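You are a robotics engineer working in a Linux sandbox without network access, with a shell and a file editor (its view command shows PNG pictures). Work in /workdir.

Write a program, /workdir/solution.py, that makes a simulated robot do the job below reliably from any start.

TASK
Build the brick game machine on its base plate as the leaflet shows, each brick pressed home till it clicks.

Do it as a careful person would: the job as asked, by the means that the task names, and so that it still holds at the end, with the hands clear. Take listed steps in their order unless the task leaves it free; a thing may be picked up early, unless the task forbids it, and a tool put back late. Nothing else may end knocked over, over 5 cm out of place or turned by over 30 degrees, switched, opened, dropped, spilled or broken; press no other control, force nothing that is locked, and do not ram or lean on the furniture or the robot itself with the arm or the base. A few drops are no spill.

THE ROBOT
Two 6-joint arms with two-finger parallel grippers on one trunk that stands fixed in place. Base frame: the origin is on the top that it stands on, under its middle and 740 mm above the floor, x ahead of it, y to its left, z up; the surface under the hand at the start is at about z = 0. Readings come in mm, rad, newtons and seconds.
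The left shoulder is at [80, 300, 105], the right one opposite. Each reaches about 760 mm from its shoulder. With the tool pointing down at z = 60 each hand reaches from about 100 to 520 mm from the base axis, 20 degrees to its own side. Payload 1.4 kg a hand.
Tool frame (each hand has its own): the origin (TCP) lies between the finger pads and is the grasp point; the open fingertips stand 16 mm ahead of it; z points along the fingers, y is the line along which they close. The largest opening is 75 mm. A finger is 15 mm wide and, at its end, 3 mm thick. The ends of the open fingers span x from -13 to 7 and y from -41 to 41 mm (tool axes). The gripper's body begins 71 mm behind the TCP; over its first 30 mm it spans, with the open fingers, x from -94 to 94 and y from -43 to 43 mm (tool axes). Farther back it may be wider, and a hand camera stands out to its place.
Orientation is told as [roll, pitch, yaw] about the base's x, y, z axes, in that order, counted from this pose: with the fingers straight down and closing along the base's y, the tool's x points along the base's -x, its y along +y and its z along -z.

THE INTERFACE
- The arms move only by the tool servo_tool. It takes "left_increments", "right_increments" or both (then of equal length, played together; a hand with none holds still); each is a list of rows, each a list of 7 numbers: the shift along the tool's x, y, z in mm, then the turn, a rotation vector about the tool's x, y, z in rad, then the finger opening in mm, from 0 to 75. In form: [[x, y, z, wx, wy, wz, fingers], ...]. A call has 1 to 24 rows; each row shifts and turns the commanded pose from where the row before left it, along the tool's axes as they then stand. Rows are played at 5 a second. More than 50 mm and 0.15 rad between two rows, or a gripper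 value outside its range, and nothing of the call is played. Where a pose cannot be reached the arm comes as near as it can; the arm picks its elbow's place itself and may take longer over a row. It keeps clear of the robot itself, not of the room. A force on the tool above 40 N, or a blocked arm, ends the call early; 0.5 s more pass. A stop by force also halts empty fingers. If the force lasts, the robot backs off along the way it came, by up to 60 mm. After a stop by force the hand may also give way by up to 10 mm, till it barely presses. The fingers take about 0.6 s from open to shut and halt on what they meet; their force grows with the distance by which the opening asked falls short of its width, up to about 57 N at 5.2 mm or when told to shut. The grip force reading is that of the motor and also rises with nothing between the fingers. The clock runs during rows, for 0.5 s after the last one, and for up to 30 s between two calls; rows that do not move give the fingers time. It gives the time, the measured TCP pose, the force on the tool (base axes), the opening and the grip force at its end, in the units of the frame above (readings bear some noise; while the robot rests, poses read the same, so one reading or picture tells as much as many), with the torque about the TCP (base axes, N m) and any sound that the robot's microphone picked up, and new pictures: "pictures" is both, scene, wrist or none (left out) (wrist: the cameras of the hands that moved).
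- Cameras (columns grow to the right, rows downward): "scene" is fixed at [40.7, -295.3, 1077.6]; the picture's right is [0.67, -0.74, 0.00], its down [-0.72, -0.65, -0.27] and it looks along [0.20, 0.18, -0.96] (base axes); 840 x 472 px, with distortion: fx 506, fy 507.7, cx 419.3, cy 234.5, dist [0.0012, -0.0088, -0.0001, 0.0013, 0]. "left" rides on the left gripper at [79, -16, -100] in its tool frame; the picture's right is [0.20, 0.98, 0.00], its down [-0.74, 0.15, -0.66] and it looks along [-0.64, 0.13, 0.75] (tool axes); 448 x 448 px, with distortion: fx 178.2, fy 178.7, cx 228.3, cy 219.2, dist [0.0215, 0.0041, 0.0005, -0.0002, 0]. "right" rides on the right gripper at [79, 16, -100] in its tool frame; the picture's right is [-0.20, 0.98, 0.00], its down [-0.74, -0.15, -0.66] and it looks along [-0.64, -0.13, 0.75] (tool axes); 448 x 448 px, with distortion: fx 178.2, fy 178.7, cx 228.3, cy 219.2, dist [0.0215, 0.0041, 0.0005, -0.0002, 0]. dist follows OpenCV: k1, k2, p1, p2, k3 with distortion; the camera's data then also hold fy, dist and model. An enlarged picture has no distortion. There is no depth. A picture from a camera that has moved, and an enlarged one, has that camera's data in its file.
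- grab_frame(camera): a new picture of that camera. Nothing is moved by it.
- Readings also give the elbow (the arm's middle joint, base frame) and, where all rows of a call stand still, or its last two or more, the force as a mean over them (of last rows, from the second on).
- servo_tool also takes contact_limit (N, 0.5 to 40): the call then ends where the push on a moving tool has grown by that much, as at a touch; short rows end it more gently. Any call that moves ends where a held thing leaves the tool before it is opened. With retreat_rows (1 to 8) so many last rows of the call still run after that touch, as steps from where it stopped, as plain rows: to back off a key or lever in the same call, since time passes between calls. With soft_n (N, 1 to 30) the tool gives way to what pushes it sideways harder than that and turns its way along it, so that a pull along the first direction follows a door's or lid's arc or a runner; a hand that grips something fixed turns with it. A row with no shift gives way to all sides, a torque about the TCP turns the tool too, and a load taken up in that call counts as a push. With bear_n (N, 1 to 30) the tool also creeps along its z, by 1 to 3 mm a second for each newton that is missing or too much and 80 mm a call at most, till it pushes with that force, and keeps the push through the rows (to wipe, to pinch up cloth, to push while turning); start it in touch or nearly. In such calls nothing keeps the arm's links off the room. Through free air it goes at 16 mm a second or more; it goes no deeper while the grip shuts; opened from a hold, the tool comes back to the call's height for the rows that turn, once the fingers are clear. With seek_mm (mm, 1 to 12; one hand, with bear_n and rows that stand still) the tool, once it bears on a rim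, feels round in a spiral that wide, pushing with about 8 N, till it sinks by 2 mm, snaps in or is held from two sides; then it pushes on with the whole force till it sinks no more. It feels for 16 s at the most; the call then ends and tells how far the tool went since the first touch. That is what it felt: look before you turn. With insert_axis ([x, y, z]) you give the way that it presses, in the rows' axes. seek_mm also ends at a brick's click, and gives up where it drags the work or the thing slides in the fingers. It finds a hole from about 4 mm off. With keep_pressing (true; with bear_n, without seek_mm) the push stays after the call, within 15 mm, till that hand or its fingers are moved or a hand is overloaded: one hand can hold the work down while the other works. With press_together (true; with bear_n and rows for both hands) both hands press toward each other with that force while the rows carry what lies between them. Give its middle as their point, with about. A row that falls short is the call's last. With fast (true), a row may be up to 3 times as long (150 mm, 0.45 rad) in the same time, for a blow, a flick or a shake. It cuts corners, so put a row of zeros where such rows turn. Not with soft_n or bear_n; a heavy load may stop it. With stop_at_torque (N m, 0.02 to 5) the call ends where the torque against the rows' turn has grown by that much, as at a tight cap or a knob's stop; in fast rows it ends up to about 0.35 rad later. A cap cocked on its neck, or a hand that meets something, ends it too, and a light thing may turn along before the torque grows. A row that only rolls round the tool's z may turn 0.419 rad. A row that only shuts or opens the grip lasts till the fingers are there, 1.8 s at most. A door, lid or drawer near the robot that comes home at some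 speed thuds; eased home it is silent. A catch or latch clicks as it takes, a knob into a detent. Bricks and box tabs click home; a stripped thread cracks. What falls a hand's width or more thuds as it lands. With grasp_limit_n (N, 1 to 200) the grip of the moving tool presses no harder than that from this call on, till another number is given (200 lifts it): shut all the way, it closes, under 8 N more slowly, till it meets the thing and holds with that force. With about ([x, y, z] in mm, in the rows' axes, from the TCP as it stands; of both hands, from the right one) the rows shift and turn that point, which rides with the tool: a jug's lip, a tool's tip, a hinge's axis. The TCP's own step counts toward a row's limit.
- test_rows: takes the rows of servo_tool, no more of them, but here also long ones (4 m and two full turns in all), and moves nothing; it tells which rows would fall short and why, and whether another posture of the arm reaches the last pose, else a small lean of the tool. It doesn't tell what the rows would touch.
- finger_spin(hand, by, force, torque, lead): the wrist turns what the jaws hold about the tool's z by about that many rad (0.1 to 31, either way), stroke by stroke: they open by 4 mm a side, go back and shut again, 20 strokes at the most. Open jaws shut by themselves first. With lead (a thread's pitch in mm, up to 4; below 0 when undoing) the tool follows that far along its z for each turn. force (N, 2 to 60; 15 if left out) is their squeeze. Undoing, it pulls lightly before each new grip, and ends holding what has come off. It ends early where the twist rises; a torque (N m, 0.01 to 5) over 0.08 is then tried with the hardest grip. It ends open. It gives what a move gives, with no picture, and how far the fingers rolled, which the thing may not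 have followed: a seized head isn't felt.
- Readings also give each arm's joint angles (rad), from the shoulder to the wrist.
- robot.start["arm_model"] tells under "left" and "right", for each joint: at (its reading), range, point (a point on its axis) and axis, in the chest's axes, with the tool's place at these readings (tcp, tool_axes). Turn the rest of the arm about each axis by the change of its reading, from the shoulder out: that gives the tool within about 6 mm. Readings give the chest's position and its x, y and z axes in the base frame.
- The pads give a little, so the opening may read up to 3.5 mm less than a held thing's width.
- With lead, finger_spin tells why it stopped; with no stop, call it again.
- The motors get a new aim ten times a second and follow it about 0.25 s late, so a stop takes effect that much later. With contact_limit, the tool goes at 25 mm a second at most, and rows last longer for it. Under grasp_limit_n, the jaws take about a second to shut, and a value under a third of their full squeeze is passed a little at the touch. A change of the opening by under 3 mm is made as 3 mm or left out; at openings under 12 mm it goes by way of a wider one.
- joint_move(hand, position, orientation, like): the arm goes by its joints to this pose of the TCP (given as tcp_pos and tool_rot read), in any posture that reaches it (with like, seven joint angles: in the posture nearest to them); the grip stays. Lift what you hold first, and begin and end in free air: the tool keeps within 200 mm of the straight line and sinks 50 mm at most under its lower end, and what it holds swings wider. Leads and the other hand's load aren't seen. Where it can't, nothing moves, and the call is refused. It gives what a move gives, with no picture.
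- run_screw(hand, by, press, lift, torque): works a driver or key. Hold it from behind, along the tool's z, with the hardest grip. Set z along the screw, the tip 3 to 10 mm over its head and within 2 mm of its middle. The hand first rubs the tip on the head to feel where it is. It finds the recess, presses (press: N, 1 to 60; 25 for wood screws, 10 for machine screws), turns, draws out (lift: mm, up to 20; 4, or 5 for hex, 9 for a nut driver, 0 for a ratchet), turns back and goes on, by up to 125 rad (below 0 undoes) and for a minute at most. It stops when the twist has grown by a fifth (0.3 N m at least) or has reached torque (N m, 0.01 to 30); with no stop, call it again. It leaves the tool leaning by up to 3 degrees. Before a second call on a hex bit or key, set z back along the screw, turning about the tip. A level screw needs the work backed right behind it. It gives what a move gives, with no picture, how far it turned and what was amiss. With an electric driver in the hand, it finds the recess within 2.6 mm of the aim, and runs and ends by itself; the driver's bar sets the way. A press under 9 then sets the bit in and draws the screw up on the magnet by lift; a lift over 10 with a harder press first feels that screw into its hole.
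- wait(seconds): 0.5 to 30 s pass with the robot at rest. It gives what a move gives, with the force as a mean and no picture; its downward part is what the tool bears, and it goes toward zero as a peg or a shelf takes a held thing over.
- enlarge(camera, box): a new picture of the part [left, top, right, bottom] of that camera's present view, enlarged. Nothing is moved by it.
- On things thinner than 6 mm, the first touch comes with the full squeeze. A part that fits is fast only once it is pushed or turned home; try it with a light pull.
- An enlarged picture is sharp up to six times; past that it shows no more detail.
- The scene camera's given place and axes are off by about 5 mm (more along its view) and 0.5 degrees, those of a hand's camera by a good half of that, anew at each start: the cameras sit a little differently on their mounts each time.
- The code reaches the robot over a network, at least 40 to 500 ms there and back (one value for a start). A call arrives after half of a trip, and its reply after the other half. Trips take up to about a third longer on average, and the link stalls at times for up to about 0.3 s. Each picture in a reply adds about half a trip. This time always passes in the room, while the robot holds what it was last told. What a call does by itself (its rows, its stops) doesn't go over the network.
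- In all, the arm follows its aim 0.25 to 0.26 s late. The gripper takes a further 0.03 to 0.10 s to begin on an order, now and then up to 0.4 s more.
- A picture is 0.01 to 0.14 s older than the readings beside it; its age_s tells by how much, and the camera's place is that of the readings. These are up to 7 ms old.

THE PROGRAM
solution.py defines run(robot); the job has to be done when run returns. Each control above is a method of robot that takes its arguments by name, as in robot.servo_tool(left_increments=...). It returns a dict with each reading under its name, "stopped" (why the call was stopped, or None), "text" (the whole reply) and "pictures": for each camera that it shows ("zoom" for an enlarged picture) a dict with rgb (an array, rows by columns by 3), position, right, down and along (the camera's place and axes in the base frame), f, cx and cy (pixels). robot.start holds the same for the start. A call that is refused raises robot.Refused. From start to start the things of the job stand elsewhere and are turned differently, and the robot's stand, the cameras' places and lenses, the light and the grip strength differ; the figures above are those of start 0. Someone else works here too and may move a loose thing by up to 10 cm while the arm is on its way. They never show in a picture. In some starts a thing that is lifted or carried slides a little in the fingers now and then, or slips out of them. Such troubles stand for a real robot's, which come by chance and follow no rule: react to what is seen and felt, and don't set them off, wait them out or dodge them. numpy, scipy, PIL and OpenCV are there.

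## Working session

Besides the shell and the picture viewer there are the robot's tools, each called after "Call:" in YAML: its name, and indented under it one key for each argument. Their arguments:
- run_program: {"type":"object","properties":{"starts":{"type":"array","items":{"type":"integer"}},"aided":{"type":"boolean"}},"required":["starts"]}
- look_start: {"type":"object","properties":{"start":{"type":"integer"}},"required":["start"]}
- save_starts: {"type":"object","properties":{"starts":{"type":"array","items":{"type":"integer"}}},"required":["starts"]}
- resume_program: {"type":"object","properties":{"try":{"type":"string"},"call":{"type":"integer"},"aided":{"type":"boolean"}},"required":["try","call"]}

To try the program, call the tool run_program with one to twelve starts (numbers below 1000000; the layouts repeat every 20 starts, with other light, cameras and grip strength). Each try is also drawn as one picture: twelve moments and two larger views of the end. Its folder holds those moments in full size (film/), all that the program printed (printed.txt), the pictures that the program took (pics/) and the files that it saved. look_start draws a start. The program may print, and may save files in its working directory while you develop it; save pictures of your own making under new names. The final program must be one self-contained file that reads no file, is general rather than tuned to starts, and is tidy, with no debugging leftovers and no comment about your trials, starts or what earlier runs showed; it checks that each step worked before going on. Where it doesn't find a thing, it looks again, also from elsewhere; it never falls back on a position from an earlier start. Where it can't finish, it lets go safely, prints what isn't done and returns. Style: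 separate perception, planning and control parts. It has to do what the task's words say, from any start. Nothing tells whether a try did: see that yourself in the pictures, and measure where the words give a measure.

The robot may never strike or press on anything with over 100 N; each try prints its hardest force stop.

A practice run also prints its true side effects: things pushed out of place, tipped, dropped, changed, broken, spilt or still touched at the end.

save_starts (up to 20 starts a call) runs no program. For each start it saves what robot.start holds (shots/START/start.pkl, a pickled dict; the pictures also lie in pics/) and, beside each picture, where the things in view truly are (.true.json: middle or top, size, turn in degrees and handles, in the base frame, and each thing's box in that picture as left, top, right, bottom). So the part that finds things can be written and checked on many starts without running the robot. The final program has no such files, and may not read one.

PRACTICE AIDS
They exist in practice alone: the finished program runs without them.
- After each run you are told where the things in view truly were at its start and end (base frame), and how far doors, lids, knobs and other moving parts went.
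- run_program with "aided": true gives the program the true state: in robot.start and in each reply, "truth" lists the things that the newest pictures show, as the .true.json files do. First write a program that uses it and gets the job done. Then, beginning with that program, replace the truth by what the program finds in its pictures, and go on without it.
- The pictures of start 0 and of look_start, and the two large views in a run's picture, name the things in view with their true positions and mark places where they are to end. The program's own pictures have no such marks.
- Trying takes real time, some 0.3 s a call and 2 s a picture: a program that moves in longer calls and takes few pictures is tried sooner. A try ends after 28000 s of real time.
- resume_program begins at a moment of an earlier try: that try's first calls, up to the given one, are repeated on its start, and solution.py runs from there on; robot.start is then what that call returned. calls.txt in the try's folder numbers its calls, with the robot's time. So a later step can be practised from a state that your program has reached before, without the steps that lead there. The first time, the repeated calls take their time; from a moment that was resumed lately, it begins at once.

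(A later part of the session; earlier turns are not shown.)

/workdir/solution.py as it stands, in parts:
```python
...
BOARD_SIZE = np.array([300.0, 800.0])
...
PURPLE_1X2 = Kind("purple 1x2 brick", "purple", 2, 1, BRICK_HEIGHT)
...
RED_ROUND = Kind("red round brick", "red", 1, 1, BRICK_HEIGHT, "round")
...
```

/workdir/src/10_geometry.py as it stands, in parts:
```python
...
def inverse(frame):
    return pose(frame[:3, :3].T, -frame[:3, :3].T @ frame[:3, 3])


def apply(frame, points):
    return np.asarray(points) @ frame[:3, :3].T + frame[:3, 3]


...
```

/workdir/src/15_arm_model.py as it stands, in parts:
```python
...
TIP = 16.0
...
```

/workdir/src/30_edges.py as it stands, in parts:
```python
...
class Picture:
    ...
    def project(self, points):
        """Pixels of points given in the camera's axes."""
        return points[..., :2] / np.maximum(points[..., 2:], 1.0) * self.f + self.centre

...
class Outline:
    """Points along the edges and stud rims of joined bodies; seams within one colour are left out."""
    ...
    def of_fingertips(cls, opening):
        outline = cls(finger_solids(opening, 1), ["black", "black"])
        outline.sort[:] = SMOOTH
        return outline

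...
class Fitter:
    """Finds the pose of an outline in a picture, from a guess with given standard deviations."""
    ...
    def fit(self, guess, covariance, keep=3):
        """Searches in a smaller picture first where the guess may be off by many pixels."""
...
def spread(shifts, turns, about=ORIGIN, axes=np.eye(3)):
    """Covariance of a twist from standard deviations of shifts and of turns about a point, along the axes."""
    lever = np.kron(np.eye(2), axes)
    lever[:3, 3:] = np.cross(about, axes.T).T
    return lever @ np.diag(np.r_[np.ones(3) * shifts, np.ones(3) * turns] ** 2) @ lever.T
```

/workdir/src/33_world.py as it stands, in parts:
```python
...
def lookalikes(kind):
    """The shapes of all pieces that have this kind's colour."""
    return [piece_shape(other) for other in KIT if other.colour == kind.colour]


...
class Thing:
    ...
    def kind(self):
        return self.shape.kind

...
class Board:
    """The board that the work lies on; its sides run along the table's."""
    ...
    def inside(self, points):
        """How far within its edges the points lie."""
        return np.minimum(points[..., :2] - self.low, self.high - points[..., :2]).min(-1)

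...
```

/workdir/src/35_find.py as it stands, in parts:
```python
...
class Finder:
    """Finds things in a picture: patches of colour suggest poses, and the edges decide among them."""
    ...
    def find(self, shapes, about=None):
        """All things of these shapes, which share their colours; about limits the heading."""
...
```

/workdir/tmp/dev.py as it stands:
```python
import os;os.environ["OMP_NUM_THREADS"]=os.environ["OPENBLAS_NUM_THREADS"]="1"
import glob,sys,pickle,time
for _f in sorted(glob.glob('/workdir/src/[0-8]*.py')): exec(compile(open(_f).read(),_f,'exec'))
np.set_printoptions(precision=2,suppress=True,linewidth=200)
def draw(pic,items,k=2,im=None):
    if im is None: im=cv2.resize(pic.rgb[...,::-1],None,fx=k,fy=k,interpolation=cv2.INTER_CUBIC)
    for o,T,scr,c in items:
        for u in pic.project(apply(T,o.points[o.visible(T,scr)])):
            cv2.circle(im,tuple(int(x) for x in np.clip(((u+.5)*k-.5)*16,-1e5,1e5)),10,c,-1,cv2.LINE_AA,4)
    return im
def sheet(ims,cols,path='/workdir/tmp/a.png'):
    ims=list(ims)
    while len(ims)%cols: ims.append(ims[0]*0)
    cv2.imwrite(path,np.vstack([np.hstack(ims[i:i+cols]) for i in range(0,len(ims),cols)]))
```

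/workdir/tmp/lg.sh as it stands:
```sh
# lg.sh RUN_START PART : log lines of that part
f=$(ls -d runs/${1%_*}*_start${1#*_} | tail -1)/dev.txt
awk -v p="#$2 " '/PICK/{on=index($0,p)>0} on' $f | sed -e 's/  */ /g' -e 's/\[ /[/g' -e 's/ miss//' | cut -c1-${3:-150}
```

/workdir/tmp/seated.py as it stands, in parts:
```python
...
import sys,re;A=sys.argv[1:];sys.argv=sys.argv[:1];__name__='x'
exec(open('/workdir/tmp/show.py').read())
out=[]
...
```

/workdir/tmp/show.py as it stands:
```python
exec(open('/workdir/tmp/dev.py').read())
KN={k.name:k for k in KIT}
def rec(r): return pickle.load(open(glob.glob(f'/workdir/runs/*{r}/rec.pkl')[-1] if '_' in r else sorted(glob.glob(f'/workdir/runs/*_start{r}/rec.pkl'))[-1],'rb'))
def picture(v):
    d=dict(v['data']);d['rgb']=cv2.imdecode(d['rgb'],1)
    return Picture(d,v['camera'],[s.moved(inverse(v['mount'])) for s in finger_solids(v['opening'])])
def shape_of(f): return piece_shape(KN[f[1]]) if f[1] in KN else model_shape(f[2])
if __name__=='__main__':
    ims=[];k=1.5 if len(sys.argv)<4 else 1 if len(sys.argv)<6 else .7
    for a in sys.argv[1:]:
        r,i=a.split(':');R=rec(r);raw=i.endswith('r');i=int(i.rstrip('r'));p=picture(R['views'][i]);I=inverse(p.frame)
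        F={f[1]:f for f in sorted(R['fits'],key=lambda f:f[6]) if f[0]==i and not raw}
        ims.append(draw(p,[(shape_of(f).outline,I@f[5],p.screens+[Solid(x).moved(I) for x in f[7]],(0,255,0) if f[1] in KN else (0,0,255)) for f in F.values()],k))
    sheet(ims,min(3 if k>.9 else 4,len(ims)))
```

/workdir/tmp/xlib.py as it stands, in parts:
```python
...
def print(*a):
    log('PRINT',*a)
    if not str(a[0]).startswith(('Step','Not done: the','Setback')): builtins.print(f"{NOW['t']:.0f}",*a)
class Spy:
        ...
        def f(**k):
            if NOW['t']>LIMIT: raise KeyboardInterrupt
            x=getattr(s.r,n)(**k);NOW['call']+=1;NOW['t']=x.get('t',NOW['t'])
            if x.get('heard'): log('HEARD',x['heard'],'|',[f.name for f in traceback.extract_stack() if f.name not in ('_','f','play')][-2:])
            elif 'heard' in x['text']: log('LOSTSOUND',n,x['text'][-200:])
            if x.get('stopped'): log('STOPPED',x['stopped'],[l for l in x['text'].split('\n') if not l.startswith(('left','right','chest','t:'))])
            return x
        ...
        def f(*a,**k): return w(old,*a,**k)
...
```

View /workdir/tmp/a.png

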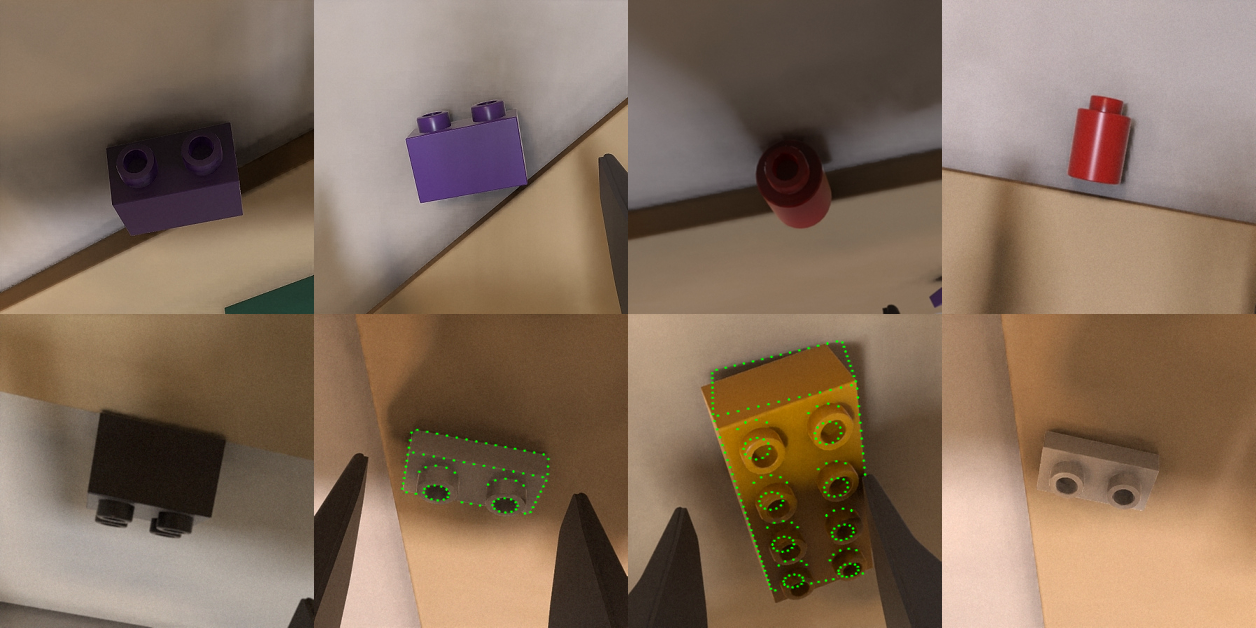

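```bash
cd /workdir && for d in runs/027*; do echo -n "${d: -3}: "; grep mount $d/dev.txt | awk '{printf $NF" "}'; done; echo; cat > tmp/t.py <<'EOF'
import sys;sys.argv=sys.argv[:1];__name__='x'
exec(open('/workdir/tmp/show.py').read())
for r,v,k in (('213',116,PURPLE_1X2),('213',117,PURPLE_1X2),('217',279,RED_ROUND),('217',280,RED_ROUND)):
    R=rec(r);V=R['views'][v];p=picture(V);B=Board(V['board'],V['board']+BOARD_SIZE)
    for t in Finder(p,B).find(lookalikes(k)):print(r,v,t.kind.name,t.centre,t.frame[:3,2],np.array(t.notes),B.inside(t.centre).round())
ims=[]
for r,v in (('206',243),('206',0),('208',256)):
    R=rec(r);V=R['views'][v];p=picture(V)
    it=[(Outline.of_fingertips(V['opening']),inverse(V['mount']),[],(0,255,0))]+[(shape_of(f).outline,inverse(p.frame)@f[3],[],(0,0,255)) for f in R['fits'] if f[0]==v]
    ims.append(draw(p,it,.85))
sheet(ims,3)
EOF
python3 tmp/t.py
```

```text
200: 0.59 0.59 201: 0.58 0.52 202: 0.56 0.56 203: 0.59 0.58 205: 0.58 0.59 206: 0.59 0.57 207: 0.57 0.59 208: 0.59 0.59 209: 0.55 0.51 211: 0.56 0.59 213: 0.59 0.53 217: 0.53 0.57 
213 116 purple 1x2 brick [203.19 -94.11  12.02] [ 0.85 -0.53 -0.02] [0.98 0.82 0.82 1.   5.4 ] -20.0
213 117 purple 1x2 brick [199.04 -93.25  11.05] [-0.85  0.52  0.01] [0.96 0.79 0.79 1.   0.  ] -24.0
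217 279 red round brick [210.03 127.36  12.47] [ 1.   -0.   -0.02] [0.9  0.73 0.73 1.   5.4 ] -13.0
217 280 red round brick [206.23 125.76  11.34] [-1.   -0.    0.02] [0.92 0.84 0.84 1.   5.4 ] -17.0
```

View /workdir/tmp/a.png

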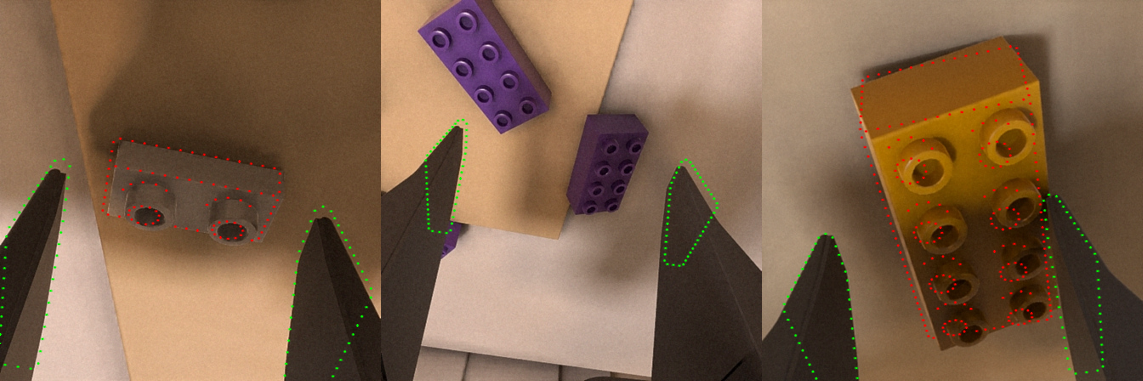

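```bash
cd /workdir && cat > tmp/t.py <<'EOF'
import sys;sys.argv=sys.argv[:1];__name__='x'
exec(open('/workdir/tmp/show.py').read())
ims=[]
for r in '201 202 203 206 208 209'.split():
  R=rec(r)
  for v in (0,1):
    V=R['views'][v];p=picture(V);m=V['mount'];o=Outline.of_fingertips(V['opening'])
    f=Fitter(p,o).fit(inverse(m),spread([3,3,7],.004,TIP*Z,m[:3,:3]))
    fin=[w['mount'] for w in R['views'] if w['hand']==V['hand']][-1]
    print(r,v,'given',apply(m@f.frame,TIP*Z)-TIP*Z,'final',apply(fin@f.frame,TIP*Z)-TIP*Z)
    im=draw(p,[(o,f.frame,[],(0,255,0))],4)
    for s in (-1,1):
        u=(p.project(apply(f.frame,[6,s*38.5,TIP]))*4).astype(int);ims.append(im[u[1]-25:u[1]+135,u[0]-50:u[0]+50])
sheet(ims,12)
EOF
python3 tmp/t.py; sh tmp/lg.sh 027_209 15 | grep -e PICK -e held | sed -n 1,4p | cut -c1-130; for a in "203 16" "207 16" "200 2" "217 12"; do set -- $a; sh tmp/lg.sh 027_$1 $2 | grep -B2 -m1 short | cut -c1-130 | head -2; done
```

```text
201 0 given [ 3.18  0.17 -5.62] final [-0.3  -0.64 -0.71]
201 1 given [ 2.91  5.15 -1.67] final [-0.3   0.09 -0.7 ]
202 0 given [ 4.64  1.58 -6.42] final [-0.4  -1.11 -0.53]
202 1 given [-2.03 -0.97  1.24] final [-0.51 -0.41 -3.62]
203 0 given [-2.97 -0.22  0.47] final [ 0.17 -0.28 -0.79]
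203 1 given [-7.26 -0.19  6.05] final [ 0.01  0.02 -1.68]
206 0 given [-2.32 -1.06 -0.41] final [-0.42 -0.36 -2.58]
206 1 given [-3.23 -2.95  0.86] final [-0.07  0.64 -2.36]
208 0 given [ 0.74  0.91 -1.98] final [ 0.25 -0.8  -1.01]
208 1 given [0.14 1.66 0.85] final [ 0.41  0.51 -0.74]
209 0 given [ 3.1   0.84 -2.09] final [-0.06 -0.35 -1.44]
209 1 given [-3.56 -1.48  3.09] final [-0.59  0.49 -1.76]
[1197 c904 v279] PICK #15 yellow 2x4 brick [332. -441. 20.] y75 t1 s0.90 right cost 3.6 facing 2 pitch -0.45 studs False None
[1218 c921 v283] held 30.7 0.68 [-0.39 7.36 0.68 -0.26 -0.06 0.07]
[1218 c921 v283] PRINT Setback: the yellow 2x4 brick cannot be seated as it is held
[1240 c936 v284] PICK #15 yellow 2x4 brick [152. -10. 15.] y-2 t1 s0.91 right cost 4.0 facing 2 pitch -0.30 studs False None
[1287 c1074 v299] PICK #16 purple 1x4 brick [256. -372. 21.] y70 t0 s0.90 right cost 4.7 facing 3 pitch -0.45 studs False None
[1290 c1076 v300] found ['purple 1x4 brick [255. -373. 21.] y70 t1 s0.92']
[1279 c1009 v283] PICK #16 purple 1x4 brick [120. -149. 11.] y85 t0 s0.96 left cost 4.0 facing 1 pitch -0.30 studs False None
[1288 c1012 v283] PRINT Setback: the left arm fell short of its aim
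[317 c148 v58] PICK #2 purple 2x4 brick [206. 164. 17.] y90 t25 s0.90 right cost 2.9 facing 1 pitch -0.15 studs False None
[322 c150 v59] found ['purple 2x4 brick [208. 167. 20.] y90 t24 s0.90']
[965 c824 v258] PRINT Setback: the white 1x2 plate does not lie as it was seen before
[965 c824 v258] PICK #12 white 1x2 plate [188. -85. 8.] y87 t1 s0.79 right cost 5.6 facing 3 pitch -0.15 studs True None
```

View /workdir/tmp/a.png

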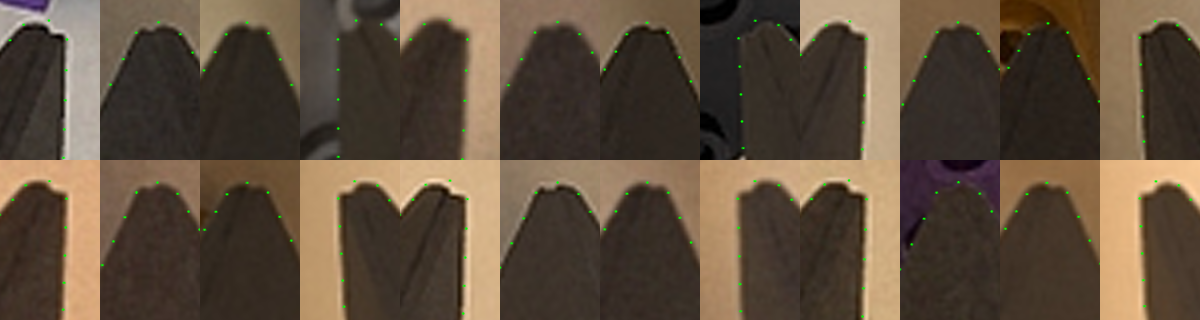

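```bash
cd /workdir && wc -l src/*.py && cat src/00_head.py src/10_geometry.py src/20_kit.py
```

```text
    16 src/00_head.py
   102 src/10_geometry.py
   122 src/15_arm_model.py
    95 src/20_kit.py
   298 src/30_edges.py
   146 src/33_world.py
   177 src/35_find.py
    68 src/36_calibrate.py
    70 src/37_track.py
   225 src/50_space.py
   253 src/55_grasps.py
   207 src/60_arm.py
   134 src/65_station.py
   119 src/70_handling.py
   157 src/75_seating.py
   128 src/80_job.py
  2317 total
"""Builds the brick game machine of the leaflet on its base plate.

Lengths are in mm, angles in rad, forces in N. A pose is a 4 x 4 matrix; a
twist is a shift followed by a rotation vector, both in the axes of the pose
that it changes.
"""
import collections
import functools
import itertools
from dataclasses import dataclass, field

import cv2
import numpy as np
from scipy.optimize import least_squares
from scipy.spatial import ConvexHull
from scipy.spatial.transform import Rotation


# =============================================================================
# Geometry
# =============================================================================

X, Y, Z = np.eye(3)
ORIGIN = np.zeros(3)


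def rot(vector):
    return cv2.Rodrigues(np.asarray(vector, float))[0]


def rotvec(matrix):
    return Rotation.from_matrix(matrix).as_rotvec()


def pose(rotation=None, position=ORIGIN):
    result = np.eye(4)
    if rotation is not None:
        result[:3, :3] = rotation
    result[:3, 3] = position
    return result


def shift(vector):
    return pose(None, vector)


def turn(vector):
    return pose(rot(vector))


def inverse(frame):
    return pose(frame[:3, :3].T, -frame[:3, :3].T @ frame[:3, 3])


def apply(frame, points):
    return np.asarray(points) @ frame[:3, :3].T + frame[:3, 3]


def twisted(frame, twist):
    return frame @ pose(rot(twist[3:]), twist[:3])


def twist_between(start, end):
    step = inverse(start) @ end
    return np.r_[step[:3, 3], rotvec(step[:3, :3])]


def norm(vectors):
    return np.linalg.norm(vectors, axis=-1)


def unit(vectors):
    return vectors / np.maximum(norm(vectors), 1e-9)[..., None]


def wrap(angle, period=2 * np.pi):
    return (angle + period / 2) % period - period / 2


def heading(frame):
    return np.arctan2(frame[1, 0], frame[0, 0])


def ring(count):
    angles = (np.arange(count) + 0.5) * 2 * np.pi / count
    return np.c_[np.cos(angles), np.sin(angles), np.zeros(count)]


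def box(low, high):
    return np.array(list(itertools.product(*zip(low, high))), float)


class Solid:
    """A convex body, given by its corners and the planes of its faces."""

    def __init__(self, corners, planes=None):
        self.corners = np.asarray(corners, float)
        if planes is None:
            planes = np.unique(ConvexHull(self.corners).equations.round(6) + 0.0, axis=0)
        self.planes = planes

    def moved(self, frame):
        normals = self.planes[:, :3] @ frame[:3, :3].T
        return Solid(apply(frame, self.corners), np.c_[normals, self.planes[:, 3] - normals @ frame[:3, 3]])

    def distance(self, points):
        """How far the points lie outside of the farthest face plane."""
        return (points @ self.planes[:, :3].T + self.planes[:, 3]).max(-1)

    def blocks(self, points, eye, margin):
        """Whether the body, grown by the margin, lies between the points and the eye."""
        height = points @ self.planes[:, :3].T + self.planes[:, 3] - margin
        slope = (eye - points) @ self.planes[:, :3].T
        slope[np.abs(slope) < 1e-9] = 1e-9
        crossing = -height / slope
        enter = np.where(slope < 0, crossing, 0).max(1)
        leave = np.where(slope > 0, crossing, 1).min(1)
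        return np.maximum(enter, 0) < np.minimum(leave, 1)


# =============================================================================
# The kit and the leaflet
# =============================================================================

PITCH = 16.0
BRICK_HEIGHT = 19.2
PLATE_HEIGHT = 6.4
SLOPE_LIP = 6.9
SIDE_PLAY = 0.3
STUD_HEIGHT = 4.05
STUD_RADIUS = 4.7
HOLE_RADIUS = 2.88
BOARD_HEIGHT = 9.0
BOARD_SIZE = np.array([300.0, 800.0])


class Kind:
    """A sort of piece. Its frame lies in the middle of its foot, x along it and z up."""

    def __init__(self, name, colour, length, width, height, form="box"):
        self.name, self.colour, self.height, self.form = name, colour, height, form
        self.look = colour, length, width, form
        self.half = np.array([length, width]) * PITCH / 2 - SIDE_PLAY
        a, b = self.half
        corners = box([-a, -b, 0], [a, b, height])
        self.studs = np.array([[(i - (length - 1) / 2) * PITCH, (j - (width - 1) / 2) * PITCH, height]
                               for i in range(length) for j in range(width)])
        self.symmetry = 4 if length == width else 2
        if form == "slope":
            profile = [(-b, 0), (-b, SLOPE_LIP), (0, height), (b, height), (b, 0)]
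            corners = [(x, y, z) for x in (-a, a) for y, z in profile]
            self.studs = self.studs[self.studs[:, 1] > 0]
            self.symmetry = 1
        elif form == "round":
            corners = np.concatenate([ring(24) * (a - 0.15) + level * Z for level in (0, height)])
            self.symmetry = 24
        self.solid = Solid(corners)
        self.centre = height / 2 * Z
        stud_tops = self.studs[:, None] + ring(8) * (STUD_RADIUS - 0.5) + STUD_HEIGHT * Z
        self.extremes = np.r_[self.solid.corners, stud_tops.reshape(-1, 3)]


BASE_PLATE = Kind("grey base plate", "grey", 6, 6, PLATE_HEIGHT)
PURPLE_2X4 = Kind("purple 2x4 brick", "purple", 4, 2, BRICK_HEIGHT)
PURPLE_1X4 = Kind("purple 1x4 brick", "purple", 4, 1, BRICK_HEIGHT)
PURPLE_1X2 = Kind("purple 1x2 brick", "purple", 2, 1, BRICK_HEIGHT)
PURPLE_PLATE = Kind("purple 2x4 plate", "purple", 4, 2, PLATE_HEIGHT)
BLACK_2X2 = Kind("black 2x2 brick", "black", 2, 2, BRICK_HEIGHT)
BLACK_PLATE = Kind("black 2x4 plate", "black", 4, 2, PLATE_HEIGHT)
TEAL_2X4 = Kind("teal 2x4 brick", "teal", 4, 2, BRICK_HEIGHT)
TEAL_SLOPE = Kind("teal sloped brick", "teal", 4, 2, BRICK_HEIGHT, "slope")
YELLOW_2X4 = Kind("yellow 2x4 brick", "yellow", 4, 2, BRICK_HEIGHT)
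WHITE_PLATE = Kind("white 1x2 plate", "white", 2, 1, PLATE_HEIGHT)
RED_ROUND = Kind("red round brick", "red", 1, 1, BRICK_HEIGHT, "round")


@dataclass(eq=False)
class Part:
    """A piece at its place in the frame of the base plate."""
    kind: Kind
    frame: np.ndarray
    step: int = 0


def leaflet_part(step, kind, columns, rows, bricks_below, plates_below=0):
    """Columns count 0 to 5 from the left, rows 0 to 5 from the machine's front."""
    position = [(np.mean(columns) - 2.5) * PITCH, (np.mean(rows) - 2.5) * PITCH,
                bricks_below * BRICK_HEIGHT + (1 + plates_below) * PLATE_HEIGHT]
    runs_backward = np.ptp(rows) > np.ptp(columns)
    return Part(kind, pose(rot(Z * np.pi / 2 * runs_backward), position), step)


LEAFLET = [
    Part(BASE_PLATE, pose(), 1),
    leaflet_part(2, PURPLE_2X4, (1, 4), (1, 2), 0),
    leaflet_part(2, PURPLE_2X4, (1, 4), (3, 4), 0),
    leaflet_part(3, PURPLE_2X4, (1, 4), (3, 4), 1),
    leaflet_part(3, BLACK_2X2, (2, 3), (1, 2), 1),
    leaflet_part(4, PURPLE_1X2, (1, 1), (1, 2), 1),
    leaflet_part(4, PURPLE_1X2, (4, 4), (1, 2), 1),
    leaflet_part(5, PURPLE_2X4, (1, 2), (1, 4), 2),
    leaflet_part(5, PURPLE_2X4, (3, 4), (1, 4), 2),
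    leaflet_part(6, TEAL_SLOPE, (1, 4), (2, 3), 3),
    leaflet_part(6, PURPLE_1X4, (1, 4), (4, 4), 3),
    leaflet_part(7, BLACK_PLATE, (1, 4), (0, 1), 3),
    leaflet_part(8, WHITE_PLATE, (3, 4), (0, 0), 3, 1),
    leaflet_part(8, RED_ROUND, (1, 1), (0, 0), 3, 1),
    leaflet_part(9, TEAL_2X4, (1, 4), (3, 4), 4),
    leaflet_part(10, YELLOW_2X4, (1, 4), (2, 3), 5),
    leaflet_part(10, PURPLE_1X4, (1, 4), (4, 4), 5),
    leaflet_part(11, PURPLE_PLATE, (1, 4), (3, 4), 6),
]
KIT = collections.Counter(part.kind for part in LEAFLET[1:])
```

```bash
cd /workdir && cat src/60_arm.py src/65_station.py
```

```text
# =============================================================================
# Control: one soft arm with its gripper and camera
# =============================================================================

class Setback(Exception):
    """A step did not work and may be tried anew."""


class ModelMoved(Setback):
    """The model has to be found again first."""


class Arm:
    """Drives the joints through their friction: each one moves only when its aim is a band ahead of it."""

    BAND = np.array([7, 25, 21, 22, 18, 18]) * 1e-3
    STICTION = np.array([[6, 18, 12, 7, 7, 0], [6, 3, 8, 7, 8, 0]]) * 1e-3
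    PULSE_GAIN = np.array([0.45, 0.8, 0.6, 0.55, 0.45, 0.55])
    PULSE_SCATTER = np.array([1.2, 4.0, 3.0, 2.0, 1.2, 1.2]) * 1e-3
    SHOULDER = np.eye(6)[1]

    def __init__(self, robot, hand, sounds):
        self.robot, self.hand, self.side = robot, hand, HANDS[hand]
        self.chain = Chain(robot.start["arm_model"][hand], np.round(robot.start["chest position"]), self.side)
        self.lens = robot.start["pictures"][hand]
        self.sounds = sounds
        self._read(robot.start)
        self.aim = self.q.copy()
        self.push = np.zeros(6)
        self.bands, self.stiction = np.array([self.BAND] * 2), self.STICTION.copy()
        self.fingers = FULL_OPENING
        self.held, self.held_width = None, 0.0
        self.given_mount = inverse(self.chain.forward(self.q)) @ camera_frame(self.lens)
        self.calibration = Calibration(self.chain, self.given_mount)

    def _read(self, reply):
        self.reply = reply
        angles = np.array(reply[f"{self.hand}_joint angles"])[MOVING_JOINTS]
        implied = self.chain.solve(tool_pose(reply[f"{self.hand}_tcp_pos"], *reply[f"{self.hand}_tool_rot"][::-1]))
        agree = implied is not None and np.abs(implied - angles).max() < 0.01
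        self.q = (angles + implied) / 2 if agree else angles
        self.opening = reply[f"{self.hand}_gripper_width"]
        self.force = np.array(reply[f"{self.hand}_contact_force"])
        self.sounds += (reply.get("heard") or "").replace(",", " ").split()

    @property
    def tool(self):
        return self.calibration.tool(self.q, self.push)

    def posture(self, tool):
        q = self.calibration.solve(tool)
        if self.chain.slack(q) < 0.025:
            raise Setback(f"the {self.hand} arm does not reach")
        return q

    def play(self, aims, step=45.0):
        """Sends joint aims, one to a row unless they lie more than a step apart."""
        aims = self._paced(np.clip(aims, *(self.chain.limits + [0.012, -0.012]).T), step)
        for first in range(0, len(aims), 24):
            poses = [self.chain.forward(q) for q in [self.aim, *aims[first:first + 24]]]
            rows = [[*twist_between(a, b).tolist(), float(self.fingers)] for a, b in zip(poses, poses[1:])]
            self._read(self.robot.servo_tool(**{f"{self.hand}_increments": rows}))
            self.aim = np.array(aims[first:first + 24][-1])
            if self.reply["stopped"]:
                self.aim = self.q.copy()
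                raise Setback(f"the {self.hand} arm was stopped: {self.reply['stopped']}")
            if f"{self.hand} hand out of reach" in self.reply["text"]:
                self._reset_aim()
                raise Setback(f"the {self.hand} arm fell short of its aim")

    def _reset_aim(self):
        self.aim = self.q.copy()
        self._read(self.robot.joint_move(hand=self.hand, position=self.reply[f"{self.hand}_tcp_pos"],
                                         orientation=self.reply[f"{self.hand}_tool_rot"]))

    def _paced(self, aims, step):
        """The aims with as many between them as keeps each row within the step."""
        result, last = [], self.aim
        for aim in aims:
            for count in itertools.count(1):
                between = np.linspace(last, aim, count + 1)
                poses = [self.chain.forward(q) for q in between]
                twists = np.array([twist_between(a, b) for a, b in zip(poses, poses[1:])])
                if norm(twists[:, :3]).max() <= step and norm(twists[:, 3:]).max() <= 0.14:
                    break
            result += list(between[1:])
            last = aim
        return result

    def lead(self, change):
        """How far the aims have to be ahead of joints that are to change by so much."""
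        return np.clip(change / 0.004, -1, 1) * np.where(change > 0, self.bands[1], self.bands[0])

    def follow(self, path):
        """Takes the joints briskly along a path."""
        changes = np.diff([self.q, *path], axis=0)
        aims = [q + 0.85 * self.lead(change) for q, change in zip(path, changes)]
        self.push = np.where(np.abs(changes[-1]) > 0.004, np.sign(changes[-1]), self.push)
        self.play(aims + aims[-1:] * 2)

    def slide(self, tool):
        """Takes the tool gently along a straight line, and learns from how far each joint trails."""
        start, step = self.tool, twist_between(self.tool, tool)
        shares = np.linspace(0, 1, int(norm(step[:3]) / 25) + 2)[1:]
        path = [self.q] + [self.posture(twisted(start, step * share)) for share in shares]
        changes = np.diff(path, axis=0)
        self.push = np.where(np.abs(changes[-1]) > 0.004, np.sign(changes[-1]), self.push)
        self.play([self.q + 0.9 * self.lead(changes[0])])
        aims = [q + self.lead(change) for q, change in zip(path[1:], changes)]
        self.play(aims + aims[-1:], 12.0)
        entries = (changes[-1] > 0).astype(int), range(6)
        trail = np.clip(np.sign(changes[-1]) * (self.aim - self.q), 0.2 * self.BAND, 1.9 * self.BAND)
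        self.bands[entries] += 0.4 * (trail - self.bands[entries]) * (np.abs(changes[-1]) > 0.015)

    def misalignment(self, carried, target, tolerance, hover=0.0):
        """How far a frame that rides on the tool is from its target, and how the joints change that, in tolerances.

        With a hover, the frame is to wait that high, where the shoulder alone will bring it down onto the target.
        """
        now, jacobian = self.tool @ carried, self.chain.jacobian(self.q, carried[:3, 3])
        error = np.r_[target[:3, 3] - now[:3, 3], rotvec(target[:3, :3] @ now[:3, :3].T)]
        landing = np.eye(6)
        if hover:
            landing[[0, 1, 3, 4, 5], 2] = -jacobian[[0, 1, 3, 4, 5], 1] / jacobian[2, 1]
        return (landing @ error + hover * np.eye(6)[2]) / tolerance, landing @ jacobian / tolerance[:, None]

    def nudge(self, error, effect):
        """Mends a misalignment by a brief pulse on those joints that add the least scatter."""
        def plan(joints):
            change = np.zeros(6)
            change[list(joints)] = np.linalg.lstsq(effect[:, joints], error, rcond=None)[0]
            left, scatter = error - effect @ change, np.hypot(self.PULSE_SCATTER, 0.25 * change) * (change != 0)
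            return not within_tolerance(left, 0.8), left @ left + ((effect * scatter) ** 2).sum(), change

        choices = (joints for count in range(1, 7) for joints in itertools.combinations(range(6), count))
        change = min(map(plan, choices), key=lambda option: option[:2])[2]
        start, way, size = self.q, np.sign(change), np.abs(change)
        entries = (way > 0).astype(int), range(6)
        pulse = self.bands[entries] + self.stiction[entries] + np.minimum(size / self.PULSE_GAIN, size + 0.009)
        self.play([start + way * pulse, start + change], 49.0)
        self.push = np.where(way != 0, way, self.push)
        lacking = way * (start + change - self.q) / self.PULSE_GAIN
        self.stiction[entries] += np.clip(lacking * 0.7 / (1 + size / 0.01), -0.005, 0.005)
        self.stiction = np.clip(self.stiction, self.STICTION - 0.012, self.STICTION + 0.016)

    def align(self, carried, target, tolerance, hover=0.0, tries=8):
        for _ in range(tries):
            error, effect = self.misalignment(carried, target, tolerance, hover)
            if within_tolerance(error):
                break
            self.nudge(error, effect)

    def swing(self, point, height):
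        """Brings a point of the tool to a height by the shoulder, while friction holds the other joints."""
        start, slope = self.q, self.chain.jacobian(self.q, point)[2, 1]
        way = self.push[1] = 1 if apply(self.tool, point)[2] > height else -1
        for extra in (0, 0.005, 0.01):
            to_go = (height - apply(self.tool, point)[2]) / slope
            if extra and way * to_go * -slope < 1.0:
                break
            taut = self.q[1] - start[1] + way * (self.bands[int(way > 0), 1] + extra)
            self.play(start + np.outer(taut + np.linspace(0, to_go, 3), self.SHOULDER), 12.0)

    def press(self, point, force, tilt=ORIGIN):
        """Presses a point of the tool straight down, and rocks the tool about it by the tilt."""
        rocking = np.linalg.solve(self.chain.jacobian(self.q, point), np.r_[ORIGIN, tilt])
        aim = pressing_aim(self.chain, self.q, point, force - 1.5 * (1 - self.SHOULDER))
        self.play(np.linspace(self.aim, aim + rocking + self.lead(rocking if tilt.any() else self.SHOULDER), 4)[1:])

    def relax(self):
        self.play(np.linspace(self.aim, self.q + 0.7 * self.lead(-self.SHOULDER), 3)[1:])

    def grip(self, opening):
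        self.fingers = opening
        self.play([self.aim] * 2)

    def take(self, area):
        """A view of an area of the hand's picture, once the arm is at rest."""
        for _ in range(3):
            data = self.robot.enlarge(camera=self.hand, box=list(area))["pictures"]["zoom"]
            view = View(data, self.calibration, self.q, self.push.copy(), self.opening)
            moved = twist_between(self.chain.forward(self.q) @ self.given_mount, camera_frame(data))
            if norm(moved[:3]) < 2 and norm(moved[3:]) < 0.013:
                break
            self.play([self.aim])
        return view

    def look(self, points, margin=12.0):
        """A view that shows the given points of the base frame."""
        seen = apply(inverse(self.tool @ self.calibration.mount), points)
        flat = seen[:, :2] / np.maximum(seen[:, 2:], 30)
        flat *= 1 + self.lens["dist"][0] * (flat ** 2).sum(1, keepdims=True)
        size = np.array(self.lens["rgb"].shape[1::-1])
        pixels = np.clip(flat * self.lens["f"] + [self.lens["cx"], self.lens["cy"]], 0, size)
        side = int(np.clip(np.ptp(pixels, axis=0).max() + 2 * margin, size.min() / 5, size.min()))
        left, top = np.clip((pixels.min(0) + pixels.max(0) - side) / 2, 0, size - side).astype(int).tolist()
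        return self.take([left, top, left + side, top + side])


def tolerances(across, height, tilt, yaw):
    return np.array([across, across, height, tilt, tilt, yaw])


def within_tolerance(error, factor=1.0):
    return max(norm(error[:2]), abs(error[2]), norm(error[3:5]), abs(error[5])) < factor


# =============================================================================
# Control: taking the arms about the table and looking around
# =============================================================================

class Station:
    """Both arms and what they know of the table. One arm works while the other is parked."""

    def __init__(self, robot):
        self.sounds = []
        self.arms = [Arm(robot, hand, self.sounds) for hand in HANDS]
        self.world = World()
        self.scans = itertools.count()

    def space(self, arm, without=None):
        return Space(arm, self.arms, self.world, [thing for thing in self.world.things if thing is not without])

    def obstacles(self, with_model=True):
        return solids(stand_blocks(self.arms) + (self.world.model.blocks if with_model else []))

    def working_arm_first(self):
        return sorted(self.arms, key=lambda arm: -norm(arm.q - PARKED))

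    def _go(self, arm, q):
        load = arm.held.extremes if arm.held else np.zeros((0, 3))
        arm.follow(self.space(arm).route(arm.q, q, max(arm.opening, arm.fingers), load))

    def park(self, arm):
        if np.abs(arm.q - PARKED).max() > 0.08:
            self._go(arm, PARKED)

    def travel(self, arm, q):
        for other in self.arms:
            if other is not arm:
                self.park(other)
        self._go(arm, q)

    def measure_mount(self, arm):
        """Finds how the camera sits on the hand, against backgrounds until one shows the fingertips well."""
        results = []
        for x, y in ((330, 260), (300, 190), (380, 200), (270, 280)):
            self.travel(arm, arm.posture(tool_pose([x, arm.side * y, 110])))
            tips = np.concatenate([solid.corners for solid in finger_solids(FULL_OPENING, 1)])
            results.append(mount_from_fingertips(arm.look(apply(arm.tool, tips), 20)))
            if results[-1][1] > 0.5:
                break
        arm.calibration.set_mount(max(results, key=lambda result: result[1])[0])

    def scan(self, near, far):
        """Views of the table between near and far to each arm's side; no far means past the board's end."""
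        views, board = [], self.world.board
        for arm in self.working_arm_first():
            cells = table_cells(arm.side, near, far or max(arm.side * board.low[1], arm.side * board.high[1]) + 70)
            arm.fingers = FULL_OPENING
            for q, area in self.space(arm).cover(cells, next(self.scans)) if len(cells) else ():
                self.travel(arm, q)
                views.append(arm.take(area))
        return views

    def overviews(self, centre, radius, arms=None):
        """Views of the surroundings of a point, one after the other and each from elsewhere."""
        around = centre + ring(8) * radius
        for arm in arms or sorted(self.arms, key=lambda arm: norm(arm.chain.base - centre)):
            for q in self.space(arm).diverse_viewpoints(centre, 3, (240, 300, 380)):
                if not arm.held:
                    arm.fingers = FULL_OPENING
                self.travel(arm, q)
                yield arm.look(around)

    def _plate_sightings(self, plate):
        sightings = []
        for arm in self.working_arm_first():
            for q in sorted(self.space(arm).diverse_viewpoints(plate.centre, 6, (200, 260, 320, 380)), key=lambda q: q[5]):
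                self.travel(arm, q)
                view = arm.look(plate.extremes, 25)
                found = Finder(view.picture(), None, self.obstacles(False)).find([plate.shape])
                sightings += [Sighting(view, thing) for thing in found if thing.score > SURE]
        return sightings

    def _piece_sightings(self, views, least_score, kinds=KIT):
        obstacles = self.obstacles()
        return group_sightings([Sighting(view, thing) for view in views
                                for thing in pieces_in(view, self.world.board, obstacles, kinds)
                                if thing.score > least_score], 35)

    def survey(self):
        """Calibrates arms and cameras, and finds base plate, board and pieces."""
        world, calibrations = self.world, [arm.calibration for arm in self.arms]
        for arm in self.arms:
            self.measure_mount(arm)
        views = self.scan(-100, 390)
        plates = [thing for view in views
                  for thing in Finder(view.picture(), None, self.obstacles(False)).find([model_shape(1)])]
        for plate in sorted(plates, key=lambda thing: -thing.score)[:3]:
            sightings = self._plate_sightings(plate)
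            if len(sightings) >= 5:
                break
        else:
            raise Setback("the base plate was not found")
        world.model = Thing(model_shape(1), calibrate(calibrations, sightings))
        world.board = find_board(view.picture() for view in views)
        views += self.scan(400, None)
        world.model.frame = calibrate(calibrations, sightings, self._piece_sightings(views, 0.65))
        world.board = find_board(view.picture() for view in views)
        world.pieces = [group[0].thing for group in self._piece_sightings(views, SURE - 0.02)]

    def look_around(self, centre, kind, arms=None):
        """Takes stock of the pieces near a point, from more sides as long as none of the kind shows."""
        for view in self.overviews(centre, 130, arms):
            found = [group[0].thing for group in self._piece_sightings([view], SURE - 0.02)]
            self.world.renew(found)
            if any(thing.kind is kind and norm(thing.centre - centre) < 130 for thing in found):
                return

    def search_table(self, kind):
        """Looks over the whole table for a piece of this kind, then more closely at whatever may be one."""
        likely = [group[0].thing for group in self._piece_sightings(self.scan(-100, None), 0.4, [kind])]
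        self.world.renew([thing for thing in likely if thing.score > SURE])
        for thing in sorted(likely, key=lambda thing: thing.kind.look != kind.look)[:6]:
            if not any(piece.kind is kind for piece in self.world.pieces):
                self.look_around(thing.centre, kind)

    def find_model(self, arms=None):
        """Finds the model anew, as it may have been moved."""
        model = self.world.model
        for view in self.overviews(model.centre, 150, arms):
            held = [Solid(apply(arm.tool, arm.held.extremes)) for arm in self.arms if arm.held]
            finder = Finder(view.picture(), self.world.board, self.obstacles(False) + held)
            best = max(finder.find([model.shape], heading(model.frame)), key=lambda thing: thing.score, default=None)
            if best and best.score > 0.62:
                model.frame = best.frame
                return
        raise Setback("the model was not found")
```

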